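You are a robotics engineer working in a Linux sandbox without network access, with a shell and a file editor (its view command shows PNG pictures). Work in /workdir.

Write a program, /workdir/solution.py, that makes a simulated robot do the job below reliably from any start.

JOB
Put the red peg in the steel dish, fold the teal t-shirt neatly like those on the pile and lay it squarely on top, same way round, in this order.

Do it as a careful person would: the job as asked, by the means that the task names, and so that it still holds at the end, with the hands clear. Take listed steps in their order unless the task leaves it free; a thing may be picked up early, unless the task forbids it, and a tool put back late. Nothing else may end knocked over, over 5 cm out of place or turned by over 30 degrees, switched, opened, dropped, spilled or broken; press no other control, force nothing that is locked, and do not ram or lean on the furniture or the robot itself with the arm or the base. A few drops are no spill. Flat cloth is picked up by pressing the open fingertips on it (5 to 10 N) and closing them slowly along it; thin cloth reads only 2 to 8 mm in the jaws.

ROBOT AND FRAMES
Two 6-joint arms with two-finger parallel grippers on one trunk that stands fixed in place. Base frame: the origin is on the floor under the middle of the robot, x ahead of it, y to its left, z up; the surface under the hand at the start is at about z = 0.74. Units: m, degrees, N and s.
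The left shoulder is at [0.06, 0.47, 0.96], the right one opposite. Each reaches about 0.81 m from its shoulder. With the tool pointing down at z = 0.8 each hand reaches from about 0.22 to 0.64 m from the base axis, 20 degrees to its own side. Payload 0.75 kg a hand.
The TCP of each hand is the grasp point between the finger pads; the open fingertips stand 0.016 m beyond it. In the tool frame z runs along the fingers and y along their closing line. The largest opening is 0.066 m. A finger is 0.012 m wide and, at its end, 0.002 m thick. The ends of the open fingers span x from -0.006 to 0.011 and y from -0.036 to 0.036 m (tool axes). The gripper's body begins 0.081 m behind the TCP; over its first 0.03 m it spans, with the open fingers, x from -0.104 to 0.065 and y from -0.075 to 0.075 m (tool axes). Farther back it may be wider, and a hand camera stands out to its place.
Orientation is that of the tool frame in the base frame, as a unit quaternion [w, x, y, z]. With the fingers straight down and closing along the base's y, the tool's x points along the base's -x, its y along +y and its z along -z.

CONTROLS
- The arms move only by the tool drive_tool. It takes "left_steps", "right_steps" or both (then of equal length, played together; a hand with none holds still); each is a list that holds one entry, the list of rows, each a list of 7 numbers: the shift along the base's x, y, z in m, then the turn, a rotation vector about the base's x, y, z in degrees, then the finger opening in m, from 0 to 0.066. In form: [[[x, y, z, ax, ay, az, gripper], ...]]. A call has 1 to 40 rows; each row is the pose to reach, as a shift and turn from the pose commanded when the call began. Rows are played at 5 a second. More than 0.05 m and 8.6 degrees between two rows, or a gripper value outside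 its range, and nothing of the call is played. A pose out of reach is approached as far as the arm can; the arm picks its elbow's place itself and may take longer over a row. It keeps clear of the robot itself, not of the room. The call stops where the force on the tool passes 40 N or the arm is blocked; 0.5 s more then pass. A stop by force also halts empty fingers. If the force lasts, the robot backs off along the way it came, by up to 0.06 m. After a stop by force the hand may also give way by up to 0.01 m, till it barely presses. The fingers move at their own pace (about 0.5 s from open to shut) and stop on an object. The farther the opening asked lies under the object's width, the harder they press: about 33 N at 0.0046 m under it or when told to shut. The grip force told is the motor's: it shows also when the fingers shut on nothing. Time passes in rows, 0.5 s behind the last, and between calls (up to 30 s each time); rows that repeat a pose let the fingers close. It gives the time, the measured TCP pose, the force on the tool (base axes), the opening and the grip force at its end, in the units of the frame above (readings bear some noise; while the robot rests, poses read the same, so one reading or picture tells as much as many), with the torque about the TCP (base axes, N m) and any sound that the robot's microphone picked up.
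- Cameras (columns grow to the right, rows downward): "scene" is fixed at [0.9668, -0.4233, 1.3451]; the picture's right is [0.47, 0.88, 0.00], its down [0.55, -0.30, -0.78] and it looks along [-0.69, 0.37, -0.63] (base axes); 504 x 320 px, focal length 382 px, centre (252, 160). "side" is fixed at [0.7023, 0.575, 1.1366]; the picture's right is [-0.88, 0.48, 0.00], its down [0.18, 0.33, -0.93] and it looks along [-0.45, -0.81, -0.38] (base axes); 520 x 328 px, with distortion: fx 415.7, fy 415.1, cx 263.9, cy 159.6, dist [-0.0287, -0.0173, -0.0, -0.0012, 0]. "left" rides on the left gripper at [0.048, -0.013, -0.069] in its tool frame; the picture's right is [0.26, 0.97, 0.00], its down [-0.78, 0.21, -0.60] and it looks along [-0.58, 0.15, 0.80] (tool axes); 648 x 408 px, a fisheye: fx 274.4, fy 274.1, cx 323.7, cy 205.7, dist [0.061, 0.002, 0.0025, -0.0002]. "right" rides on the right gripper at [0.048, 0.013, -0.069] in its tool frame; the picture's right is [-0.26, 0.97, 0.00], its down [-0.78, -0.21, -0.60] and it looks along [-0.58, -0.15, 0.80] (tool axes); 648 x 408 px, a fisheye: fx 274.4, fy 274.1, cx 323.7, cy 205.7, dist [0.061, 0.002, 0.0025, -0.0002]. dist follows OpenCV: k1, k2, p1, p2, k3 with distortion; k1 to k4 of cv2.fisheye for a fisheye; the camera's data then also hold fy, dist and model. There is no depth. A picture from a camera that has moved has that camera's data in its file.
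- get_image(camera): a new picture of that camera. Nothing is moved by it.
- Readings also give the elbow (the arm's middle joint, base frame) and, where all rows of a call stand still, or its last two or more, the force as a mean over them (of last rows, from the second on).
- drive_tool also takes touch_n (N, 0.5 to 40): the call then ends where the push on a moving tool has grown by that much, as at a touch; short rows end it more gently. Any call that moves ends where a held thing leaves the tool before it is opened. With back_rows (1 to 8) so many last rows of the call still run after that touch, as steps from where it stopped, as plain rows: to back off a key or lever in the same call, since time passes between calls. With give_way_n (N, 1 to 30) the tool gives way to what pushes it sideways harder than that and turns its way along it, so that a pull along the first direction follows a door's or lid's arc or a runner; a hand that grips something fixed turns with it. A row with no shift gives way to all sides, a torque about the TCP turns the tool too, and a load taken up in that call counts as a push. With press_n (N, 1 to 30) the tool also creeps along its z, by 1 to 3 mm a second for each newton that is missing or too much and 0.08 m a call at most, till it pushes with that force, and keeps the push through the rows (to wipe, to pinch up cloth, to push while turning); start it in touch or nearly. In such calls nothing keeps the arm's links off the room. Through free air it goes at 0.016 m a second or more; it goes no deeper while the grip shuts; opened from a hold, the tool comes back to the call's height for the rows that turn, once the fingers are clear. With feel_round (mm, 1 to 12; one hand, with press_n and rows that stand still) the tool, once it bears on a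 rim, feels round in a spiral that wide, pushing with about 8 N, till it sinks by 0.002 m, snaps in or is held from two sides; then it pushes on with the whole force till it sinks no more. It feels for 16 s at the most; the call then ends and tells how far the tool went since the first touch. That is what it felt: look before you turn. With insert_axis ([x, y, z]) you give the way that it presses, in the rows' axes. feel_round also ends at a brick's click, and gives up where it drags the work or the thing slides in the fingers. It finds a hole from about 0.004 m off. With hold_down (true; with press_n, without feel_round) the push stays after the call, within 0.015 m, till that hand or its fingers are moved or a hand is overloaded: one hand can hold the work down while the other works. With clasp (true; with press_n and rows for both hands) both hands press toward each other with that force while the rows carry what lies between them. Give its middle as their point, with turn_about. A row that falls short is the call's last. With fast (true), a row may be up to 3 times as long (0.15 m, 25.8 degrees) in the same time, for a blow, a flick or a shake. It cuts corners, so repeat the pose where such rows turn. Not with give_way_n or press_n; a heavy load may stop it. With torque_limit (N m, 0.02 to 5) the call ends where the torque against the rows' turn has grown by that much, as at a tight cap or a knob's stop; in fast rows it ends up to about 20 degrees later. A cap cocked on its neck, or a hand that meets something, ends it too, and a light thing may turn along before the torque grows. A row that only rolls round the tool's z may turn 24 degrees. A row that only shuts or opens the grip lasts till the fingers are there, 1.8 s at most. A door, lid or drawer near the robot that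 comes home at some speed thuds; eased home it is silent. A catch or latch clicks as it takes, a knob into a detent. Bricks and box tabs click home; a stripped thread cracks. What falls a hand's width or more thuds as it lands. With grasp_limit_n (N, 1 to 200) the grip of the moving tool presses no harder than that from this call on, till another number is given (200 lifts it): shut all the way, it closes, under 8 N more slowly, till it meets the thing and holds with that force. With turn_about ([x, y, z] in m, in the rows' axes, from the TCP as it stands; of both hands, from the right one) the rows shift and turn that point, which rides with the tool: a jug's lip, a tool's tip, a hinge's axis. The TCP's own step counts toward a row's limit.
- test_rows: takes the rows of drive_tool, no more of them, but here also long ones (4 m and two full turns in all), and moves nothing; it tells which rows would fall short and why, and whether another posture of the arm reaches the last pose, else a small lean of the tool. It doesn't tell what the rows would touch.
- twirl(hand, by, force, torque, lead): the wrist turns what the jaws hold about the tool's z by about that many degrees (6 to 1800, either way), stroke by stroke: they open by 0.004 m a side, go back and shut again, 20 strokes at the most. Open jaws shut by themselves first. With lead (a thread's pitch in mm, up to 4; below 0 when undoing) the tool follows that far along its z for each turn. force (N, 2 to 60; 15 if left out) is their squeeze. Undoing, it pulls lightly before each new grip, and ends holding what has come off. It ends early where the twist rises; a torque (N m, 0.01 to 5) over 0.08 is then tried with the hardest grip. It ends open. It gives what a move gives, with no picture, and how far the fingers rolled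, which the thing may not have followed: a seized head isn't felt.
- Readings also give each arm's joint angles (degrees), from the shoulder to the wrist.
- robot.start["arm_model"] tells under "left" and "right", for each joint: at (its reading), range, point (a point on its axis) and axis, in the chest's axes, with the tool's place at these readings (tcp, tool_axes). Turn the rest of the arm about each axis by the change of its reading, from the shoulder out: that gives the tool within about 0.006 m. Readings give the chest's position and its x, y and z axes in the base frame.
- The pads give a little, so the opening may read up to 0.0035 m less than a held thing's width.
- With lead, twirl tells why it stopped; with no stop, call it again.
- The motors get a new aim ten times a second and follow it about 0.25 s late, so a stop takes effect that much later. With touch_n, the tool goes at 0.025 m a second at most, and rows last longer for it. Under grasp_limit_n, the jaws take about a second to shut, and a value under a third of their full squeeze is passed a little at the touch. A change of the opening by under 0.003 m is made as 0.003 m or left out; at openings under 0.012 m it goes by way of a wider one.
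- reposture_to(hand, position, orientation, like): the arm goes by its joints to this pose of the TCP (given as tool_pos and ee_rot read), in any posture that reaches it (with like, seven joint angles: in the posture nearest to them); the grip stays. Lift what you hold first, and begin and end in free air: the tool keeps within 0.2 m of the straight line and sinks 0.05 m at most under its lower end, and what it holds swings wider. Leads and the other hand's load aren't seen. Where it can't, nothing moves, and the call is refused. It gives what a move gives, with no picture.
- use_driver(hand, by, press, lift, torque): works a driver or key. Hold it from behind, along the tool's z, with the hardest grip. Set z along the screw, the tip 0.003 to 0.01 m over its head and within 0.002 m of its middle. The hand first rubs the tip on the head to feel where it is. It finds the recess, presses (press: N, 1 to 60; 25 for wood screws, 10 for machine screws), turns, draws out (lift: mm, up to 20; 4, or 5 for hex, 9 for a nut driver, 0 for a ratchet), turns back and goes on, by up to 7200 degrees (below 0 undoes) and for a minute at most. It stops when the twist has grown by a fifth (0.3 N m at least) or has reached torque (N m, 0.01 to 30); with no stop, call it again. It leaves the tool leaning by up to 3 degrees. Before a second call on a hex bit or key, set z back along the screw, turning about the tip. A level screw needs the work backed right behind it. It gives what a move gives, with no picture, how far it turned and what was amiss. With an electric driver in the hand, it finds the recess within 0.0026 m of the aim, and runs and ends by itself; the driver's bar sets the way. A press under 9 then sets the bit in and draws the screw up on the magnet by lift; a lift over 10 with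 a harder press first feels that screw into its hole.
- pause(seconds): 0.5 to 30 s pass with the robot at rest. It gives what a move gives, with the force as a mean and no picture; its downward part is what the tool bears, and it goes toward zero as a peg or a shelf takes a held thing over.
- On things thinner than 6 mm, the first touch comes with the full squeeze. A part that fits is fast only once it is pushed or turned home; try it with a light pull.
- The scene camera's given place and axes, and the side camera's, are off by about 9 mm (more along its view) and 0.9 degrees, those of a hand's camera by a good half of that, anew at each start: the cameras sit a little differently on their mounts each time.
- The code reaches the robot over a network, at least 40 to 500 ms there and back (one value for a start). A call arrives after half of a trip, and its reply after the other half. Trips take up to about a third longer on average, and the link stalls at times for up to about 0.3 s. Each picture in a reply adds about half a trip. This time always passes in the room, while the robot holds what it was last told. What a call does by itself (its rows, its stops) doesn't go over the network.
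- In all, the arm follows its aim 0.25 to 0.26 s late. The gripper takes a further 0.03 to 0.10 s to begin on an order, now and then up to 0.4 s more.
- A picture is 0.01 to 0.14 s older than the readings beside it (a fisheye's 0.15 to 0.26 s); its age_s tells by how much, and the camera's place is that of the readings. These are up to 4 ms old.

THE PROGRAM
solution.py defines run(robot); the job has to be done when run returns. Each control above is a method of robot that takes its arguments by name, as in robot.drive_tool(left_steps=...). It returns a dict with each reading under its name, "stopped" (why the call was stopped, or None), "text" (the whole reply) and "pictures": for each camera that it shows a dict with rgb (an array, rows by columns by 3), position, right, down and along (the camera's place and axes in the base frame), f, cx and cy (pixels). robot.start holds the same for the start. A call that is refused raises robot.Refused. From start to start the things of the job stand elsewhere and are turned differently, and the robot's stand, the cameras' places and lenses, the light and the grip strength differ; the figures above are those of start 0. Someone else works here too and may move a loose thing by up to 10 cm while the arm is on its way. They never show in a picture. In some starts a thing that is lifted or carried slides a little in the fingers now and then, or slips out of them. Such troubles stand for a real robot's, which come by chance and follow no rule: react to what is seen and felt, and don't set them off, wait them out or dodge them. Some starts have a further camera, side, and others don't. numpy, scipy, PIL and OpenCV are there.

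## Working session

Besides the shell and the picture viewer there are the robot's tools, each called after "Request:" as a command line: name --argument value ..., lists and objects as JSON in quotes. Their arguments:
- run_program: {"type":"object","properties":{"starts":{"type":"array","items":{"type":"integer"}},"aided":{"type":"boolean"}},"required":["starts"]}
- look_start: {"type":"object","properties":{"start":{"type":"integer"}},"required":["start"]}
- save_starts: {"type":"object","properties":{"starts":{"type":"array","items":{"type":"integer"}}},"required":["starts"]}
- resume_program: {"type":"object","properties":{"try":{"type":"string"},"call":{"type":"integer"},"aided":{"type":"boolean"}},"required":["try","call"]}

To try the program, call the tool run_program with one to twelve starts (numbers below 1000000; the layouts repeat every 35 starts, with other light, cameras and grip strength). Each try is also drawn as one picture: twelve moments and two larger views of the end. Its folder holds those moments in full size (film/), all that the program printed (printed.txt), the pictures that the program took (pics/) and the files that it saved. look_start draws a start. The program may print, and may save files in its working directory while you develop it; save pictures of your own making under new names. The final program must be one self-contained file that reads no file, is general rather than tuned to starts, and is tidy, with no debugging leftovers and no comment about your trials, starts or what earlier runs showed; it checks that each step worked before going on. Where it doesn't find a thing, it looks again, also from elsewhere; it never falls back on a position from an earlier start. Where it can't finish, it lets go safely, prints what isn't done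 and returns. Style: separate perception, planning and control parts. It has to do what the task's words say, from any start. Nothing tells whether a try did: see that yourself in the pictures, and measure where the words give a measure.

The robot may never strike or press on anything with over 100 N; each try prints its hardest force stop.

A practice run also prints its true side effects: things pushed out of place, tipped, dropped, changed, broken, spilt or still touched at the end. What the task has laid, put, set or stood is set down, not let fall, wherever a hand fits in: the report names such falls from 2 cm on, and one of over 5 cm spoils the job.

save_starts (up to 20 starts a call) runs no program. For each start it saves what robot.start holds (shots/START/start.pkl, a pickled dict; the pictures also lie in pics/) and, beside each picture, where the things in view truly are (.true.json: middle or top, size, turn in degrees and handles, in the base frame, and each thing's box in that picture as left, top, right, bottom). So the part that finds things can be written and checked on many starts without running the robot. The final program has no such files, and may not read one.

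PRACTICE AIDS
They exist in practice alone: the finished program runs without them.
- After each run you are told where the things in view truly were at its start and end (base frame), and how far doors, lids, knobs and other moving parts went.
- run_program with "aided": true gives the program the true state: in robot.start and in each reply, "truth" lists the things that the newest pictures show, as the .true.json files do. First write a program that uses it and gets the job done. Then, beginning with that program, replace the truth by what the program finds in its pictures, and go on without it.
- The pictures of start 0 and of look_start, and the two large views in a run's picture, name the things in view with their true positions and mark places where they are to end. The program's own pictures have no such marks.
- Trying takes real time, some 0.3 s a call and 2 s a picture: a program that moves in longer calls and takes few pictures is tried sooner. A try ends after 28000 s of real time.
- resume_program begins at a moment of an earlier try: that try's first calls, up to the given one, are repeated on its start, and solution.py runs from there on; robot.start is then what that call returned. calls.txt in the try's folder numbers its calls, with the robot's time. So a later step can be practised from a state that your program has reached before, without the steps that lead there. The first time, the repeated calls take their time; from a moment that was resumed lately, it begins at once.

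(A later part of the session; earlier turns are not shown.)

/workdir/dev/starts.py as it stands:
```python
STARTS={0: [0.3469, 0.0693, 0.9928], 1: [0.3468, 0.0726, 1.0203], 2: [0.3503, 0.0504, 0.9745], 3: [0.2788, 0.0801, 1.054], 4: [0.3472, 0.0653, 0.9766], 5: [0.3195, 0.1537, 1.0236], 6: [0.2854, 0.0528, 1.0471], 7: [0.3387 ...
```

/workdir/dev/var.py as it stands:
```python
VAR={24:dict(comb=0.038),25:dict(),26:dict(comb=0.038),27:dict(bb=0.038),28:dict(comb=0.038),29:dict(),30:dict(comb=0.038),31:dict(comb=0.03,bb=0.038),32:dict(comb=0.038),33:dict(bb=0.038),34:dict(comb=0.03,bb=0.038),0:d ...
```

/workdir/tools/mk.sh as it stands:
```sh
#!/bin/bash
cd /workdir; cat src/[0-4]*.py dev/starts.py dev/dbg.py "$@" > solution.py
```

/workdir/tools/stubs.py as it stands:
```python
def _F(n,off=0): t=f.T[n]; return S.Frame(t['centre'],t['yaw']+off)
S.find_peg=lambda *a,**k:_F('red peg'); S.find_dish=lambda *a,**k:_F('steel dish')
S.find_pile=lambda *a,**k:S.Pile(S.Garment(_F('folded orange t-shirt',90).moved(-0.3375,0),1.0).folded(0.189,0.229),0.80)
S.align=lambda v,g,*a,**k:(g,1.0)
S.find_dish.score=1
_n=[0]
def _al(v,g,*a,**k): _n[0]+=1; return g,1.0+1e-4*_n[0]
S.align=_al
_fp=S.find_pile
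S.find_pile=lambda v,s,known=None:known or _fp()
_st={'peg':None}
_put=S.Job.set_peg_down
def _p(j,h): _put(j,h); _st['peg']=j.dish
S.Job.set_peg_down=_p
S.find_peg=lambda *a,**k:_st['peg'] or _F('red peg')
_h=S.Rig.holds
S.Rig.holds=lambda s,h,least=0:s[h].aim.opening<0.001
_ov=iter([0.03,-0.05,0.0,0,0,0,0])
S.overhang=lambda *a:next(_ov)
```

```bash
cd /workdir && echo "VAR={}" > dev/var.py && tools/mk.sh dev/var.py && cat tools/dry.py | head -70 && cp solution.py /tmp/before.py
```

```text
# offline check: perfect robot, perception stubbed out
import sys,os,pickle,numpy as np,importlib.util,json,glob
from scipy.spatial.transform import Rotation as Rot
class Fake:
    class Refused(Exception): pass
    def __init__(s,k,S):
        s.start=pickle.load(open(f'/workdir/shots/{k}/start.pkl','rb')); s.T={}; s.S=S
        for f in glob.glob(f'/workdir/shots/{k}/pics/*.true.json'):
            for t in json.load(open(f))['things']: s.T[t['name']]=t
        s.r=dict(s.start); s.r['text']=''; s.r['stopped']=None; s.K={h:S.Chain(s.start,h) for h in S.HANDS}
    def drive_tool(s,left_steps=None,right_steps=None,**kw):
        r=dict(s.r); tr={}
        for h,st in(('left',left_steps),('right',right_steps)):
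            q=r[h+'_ee_rot']; R=Rot.from_quat([*q[1:],q[0]]); p=np.array(r[h+'_tool_pos']); tr[h]=[(p,R)]*40
            if st:
                a=np.array(st[0]); n=len(a); assert n<=40
                assert np.linalg.norm(np.diff(np.vstack([np.zeros(3),a[:,:3]]),axis=0),axis=1).max()<=0.05
                tr[h]=[(p+x[:3],Rot.from_rotvec(x[3:6],degrees=True)*R) for x in a]
                j=np.array(r[h+'_joint angles'])[[0,1,3,4,5,6]]
                for p,R in tr[h][::3]+tr[h][-1:]: j=s.K[h].inverse(s.S.Pose(p,R.as_matrix(),0),j)[0]
                r[h+'_joint angles']=np.insert(j,2,0)
                r[h+'_tool_pos']=p.tolist(); q=R.as_quat(); r[h+'_ee_rot']=[q[3],*q[:3]]; r[h+'_width']=max(0.003,a[-1,6])
        B=np.array([[x,y,z] for x,yy in((-0.104,0.04),(-0.07,0.04),(-0.03,0.075),(0,0.075),(0.035,0.075),(0.065,0.035)) for y in(-yy,-yy/2,0,yy/2,yy) for z in(-0.081,-0.105,-0.13,-0.15)]+[[0,y,z] for y in(-.036,.036) for z in(0.016,-0.03)])
        g=min(np.linalg.norm((tr['left'][i][0]+tr['left'][i][1].apply(B))[:,None]-(tr['right'][i][0]+tr['right'][i][1].apply(B)),axis=-1).min() for i in range(n))
        if g<0.035: s.S.log('  HANDS CLOSE',round(g,3))
        r['clock']+=n*0.2+0.6; s.r=r; return r
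    def get_image(s,camera): return {'pictures':s.start['pictures'],'text':''}
    def pause(s,seconds): return s.r
for k in map(int,sys.argv[1].split(',')):
    os.chdir('/tmp'); sp=importlib.util.spec_from_file_location('S','/workdir/solution.py'); S=importlib.util.module_from_spec(sp); sp.loader.exec_module(S)
    f=Fake(k,S); sh=f.T['teal t-shirt']; oc=np.array(sh['own_corners'])[:,:2]; hem=(oc[0]+oc[1])/2
    S.Arm.LAG=np.zeros(6); S.dump=lambda:0; S.find_mount=lambda v:np.zeros(3); S.FAKE=f
    S.calibrate=lambda v,e:(S.Garment(S.Frame(hem,S.bearing(np.array(sh['neck'][:2])-hem)),1.0),1.0)
    S.align=lambda v,g,**k:(g,1.0); S.search=lambda v,g,*a,**k:(g,1.0)
    if os.path.exists('/workdir/tools/stubs.py'): exec(open('/workdir/tools/stubs.py').read())
    S.run(f); t=''; bad={}
    for l in open('/tmp/log.txt').read().split('\n'):
        if l.startswith('=='): t=l
        if l.startswith(('  UNR','  PLA','  TAB','  HAN','  WRI','  ROL')): bad.setdefault((t,*l.split()[:2]),[]).append(l)
    print('start',k,'clock %.0f'%f.r['clock']); [print('  ',k[0],len(b),b[len(b)//2]) for k,b in bad.items()]
```

```bash
cd /workdir; wc -l src/*.py; cat src/40_job.py
```

```text
  166 src/00_head.py
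  360 src/10_see.py
  115 src/11_things.py
  207 src/20_plan.py
  182 src/30_ctl.py
  512 src/40_job.py
 1542 total

# ======================================================================================
# The job
# ======================================================================================

V = {}  #DEV
# Views of the whole table: for each hand a spot, a height, a yaw and a tilt.
SURVEY = ((((0.32, 0.20), 0.27, 0, 0), ((0.30, -0.15), 0.27, 0, 0)),
          (((0.50, 0.22), 0.20, 0, 12), ((0.48, -0.14), 0.20, 20, 15)),
          (((0.50, 0.27), 0.16, -80, 20), ((0.45, -0.10), 0.18, 80, 25)),
          (((0.30, 0.30), 0.17, -60, 10), ((0.31, -0.05), 0.17, 60, 15)))
# Spots and yaws from which the right hand looks over its side of the table.
LOOKOUTS = (((0.33, -0.38), 80), ((0.40, -0.33), 0), ((0.36, -0.46), -20), ((0.36, -0.22), -70),
            ((0.50, -0.36), -80), ((0.45, -0.15), 30))
# Where the shirt is brought for each fold, so that both hands reach its edge and the fold's far side.
FOR_LEFT_FOLD = Frame((0.47, -0.10), 84)
FOR_RIGHT_FOLD = Frame((0.32, -0.11), 90)
FOR_WAIST_FOLD = Frame((0.379, -0.08), 54)
# How far outside a side's fold the cloth is mirrored, at the hem and at the shoulder, as the bend takes up cloth.
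FOLD_ALLOWANCE = {"left": (0.021, 0.013), "right": (0.005, 0.013)}
# Where the middles of the folded shirt and of the pile must be for both hands to reach both.
FOR_LIFTING = Frame((0.32, 0.115), 150)
FOR_LAYING = (0.325, -0.155)


class Job:
    def __init__(self, robot):
        self.rig = Rig(robot)
        self.shirt = self.pile = self.peg = self.dish = None
        self.to_do = {"peg": "put the red peg in the steel dish", "fold": "fold the teal t-shirt",
                      "lay": "lay the t-shirt squarely on the pile"}

    def do(self):
        self.get_bearings()
        self.put_peg_in_dish()
        del self.to_do["peg"]
        self.fold_shirt()
        del self.to_do["fold"]
        self.turn_bundle()
        self.look_at_pile()
        home = self.pile.shirt.middle
        self.to_do["pile"] = "put the pile back in its place"
        try:
            self.fetch_pile()
            self.lay_on_pile()
        finally:
            self.rig.let_go()
            self.return_pile(home)
        self.check_peg()

    # ---- Looking round ----

    def get_bearings(self):
        """Find the shirt, the hands' errors, the pile, the dish and the peg."""
        rig = self.rig
        tag('cal')  #DEV
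        views = [rig.view(hand, rig.robot.start) for hand in HANDS]
        for higher in (0.0, 0.03, 0.06):
            for poses in SURVEY:
                views += rig.look({hand: raised(hand_pose(*pose), higher) for hand, pose in zip(HANDS, poses)})
            for hand in HANDS:
                rig[hand].eye.mount = find_mount([view for view in views if view.eye is rig[hand].eye])
            self.shirt, quality = calibrate(views, [rig[hand].eye for hand in HANDS])
            show(self.shirt, quality)  #DEV
            if quality > 0.7:
                break
            views = []
        else:
            raise GiveUp("the teal t-shirt is not seen lying spread out")
        tag('side')  #DEV
        views = [view for view in views if view.eye is rig["right"].eye]
        for lookouts in zip(LOOKOUTS[::2], LOOKOUTS[1::2]):
            views = [rig.look({"right": look_pose("right", spot, yaw, 0.32)})[0] for spot, yaw in lookouts] + views
            self.pile = find_pile(views[:4], self.shirt.scale)
            if self.pile:
                break
            views = []
        else:
            raise GiveUp("the pile is not seen")
        self.dish = find_dish(views) or self.look_for("steel dish", find_dish)
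        self.peg = self.see_peg(views) or self.look_for("red peg", self.see_peg)
        report(self)  #DEV

    def look_for(self, name, find, near=None, yaw=-80):
        """Look from one place after another, first round a spot if one is given, till a thing is found."""
        looks = [] if near is None else [(near, yaw, 0.22, near), (near, wrap(yaw + 90, 180), 0.3, near)]
        for spot, yaw, height, around in looks + [(spot, yaw, 0.3, None) for spot, yaw in LOOKOUTS]:
            opening = 0.0 if self.rig.holds("right") else OPEN
            found = find(self.rig.look({"right": look_pose("right", spot, yaw, height, opening)}), around)
            if found:
                return found
        raise GiveUp(f"the {name} is not seen")

    # ---- The peg ----

    def see_peg(self, views, near=None):
        return find_peg(views, self.pile, near)

    def put_peg_in_dish(self):
        for _ in range(6):
            held_at = self.pick_peg()
            if held_at is not None:
                self.set_peg_down(held_at)
            if self.peg_is_in_dish(self.peg.origin if held_at is None else self.dish.origin):
                return
        raise GiveUp("the peg does not stay in the fingers or in the dish")

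    def pick_peg(self):
        """Close in on the peg and lift it; gives the height at which it was gripped, or None."""
        rig = self.rig
        tag('peg')  #DEV
        yaw = wrap(self.peg.angle - 20, 180) + 20
        for height in (0.12, 0.05, 0.05, 0.05):
            views = rig.look({"right": raised(reaching_pose("right", self.peg.origin, 0.003, tool_axes(yaw), OPEN), height)})
            peg = self.see_peg(views, self.peg.origin)
            if peg is None or height < 0.1 and np.linalg.norm(peg.origin - self.peg.origin) > 0.04:
                rig.rise(["right"], 0.15 - height)
                return None
            shift, self.peg = np.linalg.norm(peg.origin - self.peg.origin), peg
            yaw += wrap(peg.angle - yaw, 180)
            if height < 0.1 and shift < 0.015:
                break
        grip = reaching_pose("right", self.peg.origin, 0.003, tool_axes(yaw), 0.04)
        rig.move({"right": raised(grip, 0.025)})
        if rig.move({"right": grip}, step=0.01, trust=0.0):
            rig.move({"right": [grip._replace(opening=0.0)] * 3}, trust=0.0)
        held_at = rig["right"].tip[2] - TABLE
        rig.rise(["right"], 0.10, None if rig.holds("right", 0.006) else 0.04)
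        return held_at if rig.holds("right", 0.006) else None

    def set_peg_down(self, held_at):
        rig = self.rig
        tag('dish')  #DEV
        self.dish = self.look_for("steel dish", find_dish, self.dish.origin, wrap(self.dish.angle + 45, 180) - 45)
        report(self)  #DEV
        down = reaching_pose("right", self.dish.origin, held_at + 0.006, tool_axes(wrap(self.dish.angle + 45, 180) - 45))
        rig.go({"right": raised(down, 0.07)})
        if rig.holds("right"):
            rig.move({"right": down}, step=0.012, trust=0.0)
            rig.move({"right": [rig["right"].aim._replace(opening=0.028)] * 3}, trust=0.0)
            rig.rise(["right"], 0.07)

    def peg_is_in_dish(self, near):
        tag('peg check')  #DEV
        self.peg = self.look_for("red peg", self.see_peg, near)
        if np.linalg.norm(self.peg.origin - self.dish.origin) > 0.15:
            return False
        self.dish = find_dish([self.rig.view("right")], near) or self.look_for("steel dish", find_dish, self.dish.origin)
        report(self)  #DEV
        return lies_in(self.peg, self.dish)

    def check_peg(self):
        self.to_do["peg"] = "put the red peg in the steel dish"
        if not self.peg_is_in_dish(self.dish.origin):
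            self.put_peg_in_dish()
        del self.to_do["peg"]

    # ---- Handling the shirt ----

    def find_shirt(self, swing=0.0, least=0.45):
        """Look at the shirt and fit its outline anew; it may be turned by up to swing from what is expected."""
        shirt = self.shirt
        first, last = shirt.outline[:, 0].min(), shirt.outline[:, 0].max()
        if "waist" in shirt.folds:
            spots = {"left": (shirt.middle.origin + [0.0, 0.04], -20), "right": (shirt.middle.origin + [0.0, -0.2], 0)}
        else:
            spots = {"left": (shirt.frame(last - 0.11, 0.015), shirt.frame.angle - 90),
                     "right": (shirt.frame(first + 0.025, 0.015), shirt.frame.angle - 90)}
        for spots, slack in ((spots, 14), ({"left": ((0.40, 0.22), 0), "right": ((0.36, -0.10), 0)}, 26),
                             ({"left": ((0.34, 0.14), -50), "right": ((0.44, -0.18), 50)}, 38)):
            height = 0.25 if "waist" in shirt.folds else 0.3
            views = self.rig.look({hand: look_pose(hand, spot, yaw, height) for hand, (spot, yaw) in spots.items()})
            self.shirt, quality = search(views, shirt, np.arange(min(swing, 0) - slack, max(swing, 0) + slack, 3))
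            show(self.shirt, quality)  #DEV
            if quality > least:
                return
        raise GiveUp("the t-shirt does not lie as it should")

    def slide(self, goal, spots, yaws, splay=0.0):
        """Press the fingertips on two spots of the shirt, slide it to another frame and look where it has got to."""
        rig, swing = self.rig, wrap(self.shirt.frame.angle - goal.angle)
        paths = slide_paths(self.shirt.frame, goal, {hand: np.array(spot) for hand, spot in spots.items()}, yaws,
                            0.006 + 8 * self.shirt.thickness ** 2, splay)
        rig.go({hand: raised(path[0], 0.1) for hand, path in paths.items()})
        rig.press_along(paths, 6)
        rig.rise(HANDS, 0.06)
        self.shirt = self.shirt.but(goal)
        if "waist" in self.shirt.folds:
            self.shirt = self.shirt.folded(self.pile.shirt.width, self.pile.shirt.folded_length)
        tag(('rot', 'slid', 'strip', 'turned')[len(self.shirt.folds)])  #DEV
        self.find_shirt(swing, 0.4)

    def bring(self, goal, spots, yaws, tolerance):
        """Slide the shirt till both its ends are where the goal has them; yaws are those at the goal."""
        ends = np.array([(0, 0), (self.shirt.length, 0)])
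        for _ in range(4):
            if np.linalg.norm(self.shirt.frame.place(ends) - goal.place(ends), axis=1).max() < tolerance:
                return
            tag('slide%d' % (1 + len(self.shirt.folds)))  #DEV
            swing = wrap(self.shirt.frame.angle - goal.angle)
            self.slide(goal, spots, {hand: yaw + swing for hand, yaw in yaws.items()})
        raise GiveUp("the t-shirt does not slide within reach")

    def pinch(self, places, least, tilts, lean=0.0, sweep=0.015):
        """Pinch the shirt's edge at places (point, inward angle, facing, bite), so that the cloth reads least or more.

        Gives the grips and the shirt's frame as seen at each, or None with the hands open if that fails.
        """
        rig, shirt, hands = self.rig, self.shirt, list(places)
        grips, frames = {}, dict.fromkeys(hands, shirt.frame)
        name = TAG[0]  #DEV

        def grip(hand, deeper):
            point, inward, facing, bite = places[hand]
            return EdgeGrip(hand, frames[hand](*point), frames[hand].angle + inward, facing, bite + deeper,
                            tilts[hand], lean, sweep)

        for deeper, share in ((0.0, 1.0), (0.006, 0.75), (0.012, 0.4)):
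            tag(name + ' hover')  #DEV
            views = rig.look({hand: grip(hand, deeper).at_edge(0.045 + shirt.thickness)._replace(opening=OPEN)
                              for hand in hands})
            fits = {hand: align([view], shirt, places[hand][0], 0.015, 0.003) for hand, view in zip(hands, views)}
            for hand, (seen, quality) in fits.items(): log('  local', hand, ((seen.frame(*places[hand][0]) - shirt.frame(*places[hand][0])) * 1000).round(), round(quality, 2))  #DEV
            if min(quality for _, quality in fits.values()) < 0.2:
                break
            frames.update({hand: seen.frame for hand, (seen, _) in fits.items()})
            grips.update({hand: grip(hand, deeper) for hand in hands})
            rig.move({hand: grips[hand].at_edge(0.02 + shirt.thickness) for hand in hands})
            rig.press_along({hand: [grips[hand].at_edge(0.006 + shirt.thickness / 5, shut) for shut in np.linspace(0, 1, 9)]
                             for hand in hands}, 7)
            tag(name + ' pinch'); [rig.view(hand) for hand in hands]  #DEV
            hands = [hand for hand in hands if not rig.holds(hand, least * share)]
            if not hands:
                return grips, frames
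            log('  MISSED', hands)  #DEV
            self.open_and_rise(hands)
        self.open_and_rise(HANDS)
        return None

    def open_and_rise(self, hands):
        self.rig.move({hand: [self.rig[hand].aim._replace(opening=0.022)] * 3 for hand in hands})
        self.rig.rise(hands, 0.05)

    def lift(self, paths, earlier=None, **options):
        """Take pinched cloth along paths. If it slips from a hand, lay it back the way it came, let go and give False."""
        rig = self.rig
        if rig.follow(paths, holding=True, **options):
            return True
        log('  SLIPPED')  #DEV
        last = rig.progress(paths)
        ways = {hand: (earlier[hand] if earlier else []) + path[:last + 1] for hand, path in paths.items()}
        rig.follow({hand: [raised(pose, 0.01) for pose in way[::-1]] for hand, way in ways.items()}, step=0.03)
        self.open_and_rise(HANDS)
        return False

    def release(self, direction, opening, comb):
        self.rig.follow({hand: release_path(hand, self.rig[hand].aim, direction, opening, comb) for hand in HANDS})

    # ---- Folding ----

    def fold_shirt(self):
        """Fold the shirt, which lies on its face: both sides over the back, then the hem up to the collar."""
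        for fold in (self.fold_left, self.fold_right, self.fold_waist):
            for _ in range(4):
                done = fold()
                tag(('rot', 'near', 'far', 'half')[len(self.shirt.folds)])  #DEV
                self.find_shirt()
                if done:
                    break
            else:
                raise GiveUp("the cloth does not stay in the fingers")

    def fold_left(self):
        self.bring(FOR_LEFT_FOLD, {"left": (0.35, 0.06), "right": (0.06, -0.07)}, {"left": 46, "right": 86}, 0.08)
        tag('near')  #DEV
        return self.fold_side("left")

    def fold_right(self):
        self.bring(FOR_RIGHT_FOLD, {"left": (0.39, -0.03), "right": (0.05, -0.025)}, {"left": -16, "right": 54}, 0.03)
        tag('far')  #DEV
        return self.fold_side("right")

    def fold_side(self, name):
        """Turn one side over by its sleeve and its hem; the hem is made narrower, so as to lie hidden later."""
        shirt, side = self.shirt, SIDE[name]
        halves = self.pile.shirt.width / 2 + np.array([V.get('hw', -0.014), -0.004])
        at_hem, at_shoulder = side * (halves + FOLD_ALLOWANCE[name])
        crease = Frame((0, at_hem), bearing([shirt.length, at_shoulder - at_hem]))
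        pinched = self.pinch({"left": (np.array([0.30, side * 0.237]) * shirt.scale, -side * 90, -side, 0.036),
                              "right": ((0.025, side * 0.167 * shirt.scale), -side * 90, side, 0.036)},
                             0.002, dict.fromkeys(HANDS, 0.0))
        if not pinched:
            return False
        paths = {}
        for hand, grip in pinched[0].items():
            frame = pinched[1][hand]
            end = frame(*crease(*crease.local(frame.local(grip.spot)) * [1, -1]))
            paths[hand] = grip.carry(arch(grip.spot, end, 0.7, (0.008, 0.018)), (0, -15), (0, 2 * crease.angle), (grip.tilt, 0))
        if not self.lift({hand: path[:6] for hand, path in paths.items()}, step=0.03, trust=0.9):
            return False
        self.rig.follow({hand: path[6:] for hand, path in paths.items()}, step=0.03)
        self.release(-side * shirt.frame.across, 0.014, 0.03)
        self.shirt = shirt.but(**{name: side * halves})
        return True

    def fold_waist(self):
        """Lift the hem, which draws the collar within reach, and lay the hem over it."""
        rig, bite, spread, top, pull = self.rig, V.get('hb', 0.033), 0.009, 0.29, 0.105
        self.shirt = self.shirt.centred()
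        self.bring(FOR_WAIST_FOLD, {"left": (0.415, 0.0), "right": (0.04, 0.0)}, {"left": -36, "right": 44}, 0.05)
        tag('half')  #DEV
        shirt = self.shirt = self.shirt.centred()
        left, right = shirt.folds["left"][0] - 0.02, shirt.folds["right"][0] + 0.02
        splay = np.interp(left - right, (0.08, 0.144), (28, 13))
        rig.go({"left": hand_pose(shirt.frame(0.03, left), 0.17, shirt.frame.angle + 90, -splay),
                "right": reaching_pose("right", shirt.frame(-0.01, -0.18), 0.15, tool_axes(shirt.frame.angle - 90, -splay), OPEN)})
        pinched = self.pinch({"left": ((0.0, left - 0.002), 6, 1, bite + V.get('lb', 0.007)), "right": ((0.0, right), 0, -1, bite)},
                             0.002, dict.fromkeys(HANDS, -splay), lean=5)
        if not pinched:
            return False
        grips = pinched[0]
        spots = {hand: grip.spot + SIDE[hand] * spread * shirt.frame.across for hand, grip in grips.items()}
        tops = {hand: spot - pull * shirt.frame.along for hand, spot in spots.items()}
        paths = {hand: grip.carry(descent(tops[hand], spots[hand], (top, 0.014), 0.0)[::-1], (grip.lean, 0), 0, grip.tilt)
                 for hand, grip in grips.items()}
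        if not self.lift({hand: path[:5] for hand, path in paths.items()}, step=0.03):
            return False
        rig.follow({hand: path[5:] for hand, path in paths.items()}, step=0.03, trust=0.9)
        tag('half lifted'); scene(rig)  #DEV
        views = [rig.view(hand) for hand in HANDS]
        collar = (0.44 * shirt.scale, 0.0)
        found, quality = max((align(views, shirt.but(shirt.frame.moved(-drawn, 0)), collar, 0.03, 0.003, radius=0.11)
                              for drawn in top + np.array([-0.03, 0, 0.03])), key=lambda pair: pair[1])
        show(found, quality)  #DEV
        frame = found.centred().frame
        twist = wrap(frame.angle - shirt.frame.angle)
        # The cloth is let down till it hangs from the fold, then swung over without slack.
        fold, half = shirt.length - self.pile.shirt.folded_length, np.linalg.norm(spots["left"] - spots["right"]) / 2
        for hand, grip in grips.items():
            t = SIDE[hand] * half - V.get('hoff', 0.008)
            swing = descent(frame(fold - 0.015, t), frame(2 * fold - bite - V.get('land', 0.05), t), (fold - bite, 0.028), 0.25)
            paths[hand] = grip.carry(np.r_[np.linspace(np.r_[tops[hand], top], swing[0], 4)[:-1], swing],
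                                     (0, -10), (0, twist + (8 if hand == "left" else 0)), grip.tilt)
        rig.follow({hand: path[:9] for hand, path in paths.items()}, step=0.03)
        tag('half over'); scene(rig); [rig.view(hand) for hand in HANDS]  #DEV
        rig.follow({hand: path[9:] for hand, path in paths.items()}, step=0.03)
        tag('half landed'); scene(rig); [rig.view(hand) for hand in HANDS]; log('  LAND', [frame.local(rig[hand].tip).round(3) for hand in HANDS], 'slant', [round(np.degrees(np.arcsin(rig[hand].pose.axes[:2, 2] @ frame.along))) for hand in HANDS])  #DEV
        self.release(frame.along, 0.016, 0.03)
        rig.go({"left": hand_pose((0.38, 0.22), 0.25, -160), "right": hand_pose((0.42, -0.15), 0.25, -36)})
        self.shirt = Garment(frame, shirt.scale).folded(self.pile.shirt.width, self.pile.shirt.folded_length)
        return True

    def turn_bundle(self):
        """Slide the folded shirt round till its fold faces away from the robot."""
        for _ in range(6):
            middle = self.shirt.middle
            angle, shift = wrap(FOR_LIFTING.angle - middle.angle), FOR_LIFTING.origin - middle.origin
            log('  middle', middle.origin.round(3))  #DEV
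            if abs(angle) < 14 and np.linalg.norm(shift) < 0.025:
                return
            tag('slide4')  #DEV
            share = 1 / np.ceil(abs(angle) / 66 + 1e-6)
            direction = 85 - angle * share / 2
            spots = spots_abreast(self.shirt, direction)
            goal = Frame(middle.origin + share * shift, middle.angle + share * angle)
            self.slide(goal.moved(*-np.mean(list(spots.values()), 0)), spots, dict.fromkeys(HANDS, direction - 90), 14)
        raise GiveUp("the folded t-shirt does not slide within reach")

    # ---- The pile ----

    def look_at_pile(self):
        tag('end' if self.pile.covered else 'pile')  #DEV
        self.rig.go({"left": look_pose("left", (0.34, 0.24), -60, 0.25)})
        middle = self.pile.shirt.middle.origin
        for spot, yaw in (((middle + [0.03, 0], 0), (middle + [0.03, -0.03], 60)) + LOOKOUTS):
            found = find_pile(self.rig.look({"right": look_pose("right", spot, yaw, 0.32)}), self.shirt.scale, self.pile)
            if found:
                self.pile = found
                report(self)  #DEV
                return
        raise GiveUp("the pile is not seen")

    def push_pile(self, hand, goal, tilts):
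        """Push the pile sideways by its lowest shirt."""
        rig = self.rig
        for room in (0.0, 0.02, 0.04):
            approach, path = push_path(self.pile, goal, tilts, room)
            rig.go({hand: raised(approach, 0.12)})
            if not rig.move({hand: raised(approach, 0.035)}, step=0.03):
                continue
            rig.move({hand: approach}, step=0.012, trust=0.0, touch_n=12)
            short = rig[hand].pose.tcp[2] - approach.tcp[2]
            # If the table stops the fingers early, the path is raised; past a low thing, they slant down into it.
            path = [raised(pose, np.clip(short, 0, 0.006)) for pose in path] if short < 0.012 else path[1:]
            for first in range(0, len(path), 5):
                rig.follow({hand: path[first:first + 5]}, trust=0.3)
            rig.move({hand: drawn_back(path[-1], 0.01)})
            self.pile = self.pile.at(goal)
            break
        rig.rise([hand], 0.13)

    def fetch_pile(self):
        """Bring the pile to where the left hand reaches it too."""
        goal = Frame(FOR_LAYING, self.pile.shirt.middle.angle)
        for _ in range(3):
            tag('push')  #DEV
            self.push_pile("right", goal, (20, 25))
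            self.look_at_pile()
            if self.pile.shirt.middle.origin[1] > goal.origin[1] - 0.02:
                return
        raise GiveUp("the pile does not slide within reach")

    def return_pile(self, home):
        home = Frame(np.maximum(home.origin, [0.305, -np.inf]), home.angle)
        for _ in range(4):
            middle = self.pile.shirt.middle
            if np.linalg.norm((middle.origin - home.origin) / [0.04, 0.022]) < 1:
                del self.to_do["pile"]
                return
            tag('return')  #DEV
            if middle.origin[1] > -0.19:
                share = (-0.21 - middle.origin[1]) / (home.origin[1] - middle.origin[1])
                self.rig.go({"right": look_pose("right", middle.origin + [0.03, -0.1])})
                self.push_pile("left", Frame(middle.origin + share * (home.origin - middle.origin), middle.angle), (38, 38))
                self.rig.go({"left": look_pose("left", (0.34, 0.24), -60, 0.25)})
            self.push_pile("right", home, (27, 36) if middle.origin[1] > home.origin[1] else (20, 25))
            self.look_at_pile()
            rig = self.rig; tag('endside'); rig.look({"right": hand_pose(home.origin + [0.03, 0.22], 0.14, 90, -15)}); scene(rig); [log('  FINAL', t) for t in rig.shown.get('truth', []) if 'shirt' in t['name']]  #DEV
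        raise GiveUp("the pile does not slide back")

    def lay_on_pile(self):
        for _ in range(3):
            if self.carry_over():
                break
            self.find_shirt(least=0.35)
            self.turn_bundle()
        else:
            raise GiveUp("the folded t-shirt does not stay in the fingers")
        rig, pile = self.rig, self.pile
        self.pile = Pile(pile.shirt, pile.top + 0.015, covered=True)
        tag('on pile')  #DEV
        rig.go({"left": look_pose("left", pile.shirt.middle.origin + [0.03, 0.3], 30, 0.2)})
        views = [rig.look({"right": look_pose("right", pile.shirt.middle.origin + [0.02, 0], yaw, 0.32)})[0] for yaw in (70, 0)]
        self.shirt, quality = align(views, pile.shirt, base=pile.top - 0.01)
        show(self.shirt, quality); log('  OFF', pile.shirt.middle.local(self.shirt.middle.origin).round(3), round(wrap(self.shirt.middle.angle - pile.shirt.middle.angle)), 'size', round(self.shirt.width, 3), round(self.shirt.folded_length, 3)); [log('  END', t) for t in rig.shown.get('truth', []) if 'shirt' in t['name']]  #DEV
        if quality > 0.3 and np.abs(pile.shirt.middle.local(self.shirt.middle.origin)).max() < 0.025:
            del self.to_do["lay"]

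    def carry_over(self):
        """Lift the folded shirt by its fold till it hangs, and lay it on the pile with its other face up."""
        rig, bite, apart, hang = self.rig, 0.04, 0.048, -10
        tag('bundle')  #DEV
        views = rig.look({"left": look_pose("left", self.shirt.middle.origin + [0.02, 0.05], -60, 0.25),
                          "right": look_pose("right", self.pile.shirt.middle.origin + [0.03, -0.03], 60, 0.3)})
        shirt, quality = align(views[:1], self.shirt, slack=0.006)
        show(shirt, quality)  #DEV
        if quality < 0.35:
            return False
        self.shirt = shirt
        middle = np.interp(np.mean(shirt.folds["waist"]) + 0.05, (0, shirt.length), (shirt.folds["left"] + shirt.folds["right"]) / 2)
        places, tilts = {}, {"left": -np.interp(apart, (0.04, 0.062), (34, 28)), "right": np.interp(apart, (0.04, 0.062), (26, 15))}
        for hand in HANDS:
            t = middle - SIDE[hand] * (apart + 0.004)
            places[hand] = ((np.interp(t, (-0.1, 0.1), shirt.folds["waist"]), t), 0, -1, bite)
        rig.go({hand: hand_pose(shirt.frame(*places[hand][0]), 0.17, shirt.frame.angle - 90, tilts[hand]) for hand in HANDS})
        pinched = self.pinch(places, 0.004, tilts, sweep=0.02)
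        if not pinched:
            return False
        hold = Hold(pinched[0], {hand: rig[hand].tip for hand in HANDS}, shirt.frame.angle)
        goal, level, length = self.pile.shirt.middle, self.pile.top - TABLE + 0.008, shirt.folded_length - bite
        twist, high = wrap(goal.angle + 180 - shirt.frame.angle), level + length + 0.055
        log('  grips', [shirt.frame.local(rig[hand].tip).round(3) for hand in HANDS], 'aside', round(shirt.frame.local(hold.centre)[1] - middle, 3), 'length', round(length, 3))  #DEV
        apex = hold.centre + 0.05 * shirt.frame.along
        up = hold.carry(descent(apex, hold.centre, (high, 0.015), 0.7)[::-1], (0, hang / 2), 0)
        if not self.lift(up, step=0.03, trust=0.9):
            return False
        tag('hanging'); scene(rig); [rig.view(hand) for hand in HANDS]  #DEV
        end = goal(bite - shirt.folded_length / 2 - 0.002, (middle - shirt.frame.local(hold.centre)[1]) / 2)
        start, skew = end + (length + V.get('drag', 0.03)) * goal.along, V.get('skew', -1.0)
        if not self.lift(hold.carry(lifted(np.linspace(apex, start, 9), high), (hang / 2, hang), (0, twist), (0, skew - 2.5)), up,
                         step=0.02, trust=0.9):
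            return False
        for tries_left in range(V.get('relay', 1), -1, -1):
            # The hanging end is let down in front of the pile and then drawn over its edge.
            dip = level + length - V.get('dip', 0.035)
            for height in (dip + 0.045, dip + 0.02):
                rig.follow(hold.carry(lifted(np.array([start] * 2), height), hang, twist, skew - 2.5), step=0.015, trust=0.9)
            tag('over'); scene(rig)  #DEV
            paths = hold.carry(descent(start, end, (dip, level + 0.025), 0.3), (hang, 0), (twist, twist + skew), (skew - 2.5, 0))
            rig.follow({hand: path[:7] for hand, path in paths.items()}, step=0.02)
            tag('midlay'); [rig.view(hand) for hand in HANDS]  #DEV
            rig.follow({hand: path[7:] for hand, path in paths.items()}, step=0.02)
            tag('laying'); scene(rig); rig.view('left')  #DEV
            out = overhang(rig.view("right"), self.pile)
            log('  OVERHANG', out and round(out, 3), 'skew', round(skew, 1))  #DEV
            if out is None or abs(out - 0.002) < 0.011 or not tries_left or not all(map(rig.holds, HANDS)):
                break
            skew = np.clip(skew + V.get('gain', 330) * (out - 0.002), -12, 12)
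            rig.follow(hold.carry(descent(start, end, (high, level + 0.03), 0.0)[::-1], (0, hang), twist, (0, skew - 2.5)),
                       step=0.03, trust=0.9)
        self.release(-goal.along, 0.024, 0.03)
        return True


def run(robot):
    job = Job(robot)
    try:
        job.do()
    except (GiveUp, robot.Refused) as reason:
        print(f"Stopped: {reason}.")
        job.rig.let_go()
    print("Not done: " + "; ".join(job.to_do.values()) + "." if job.to_do else "Done.")
```

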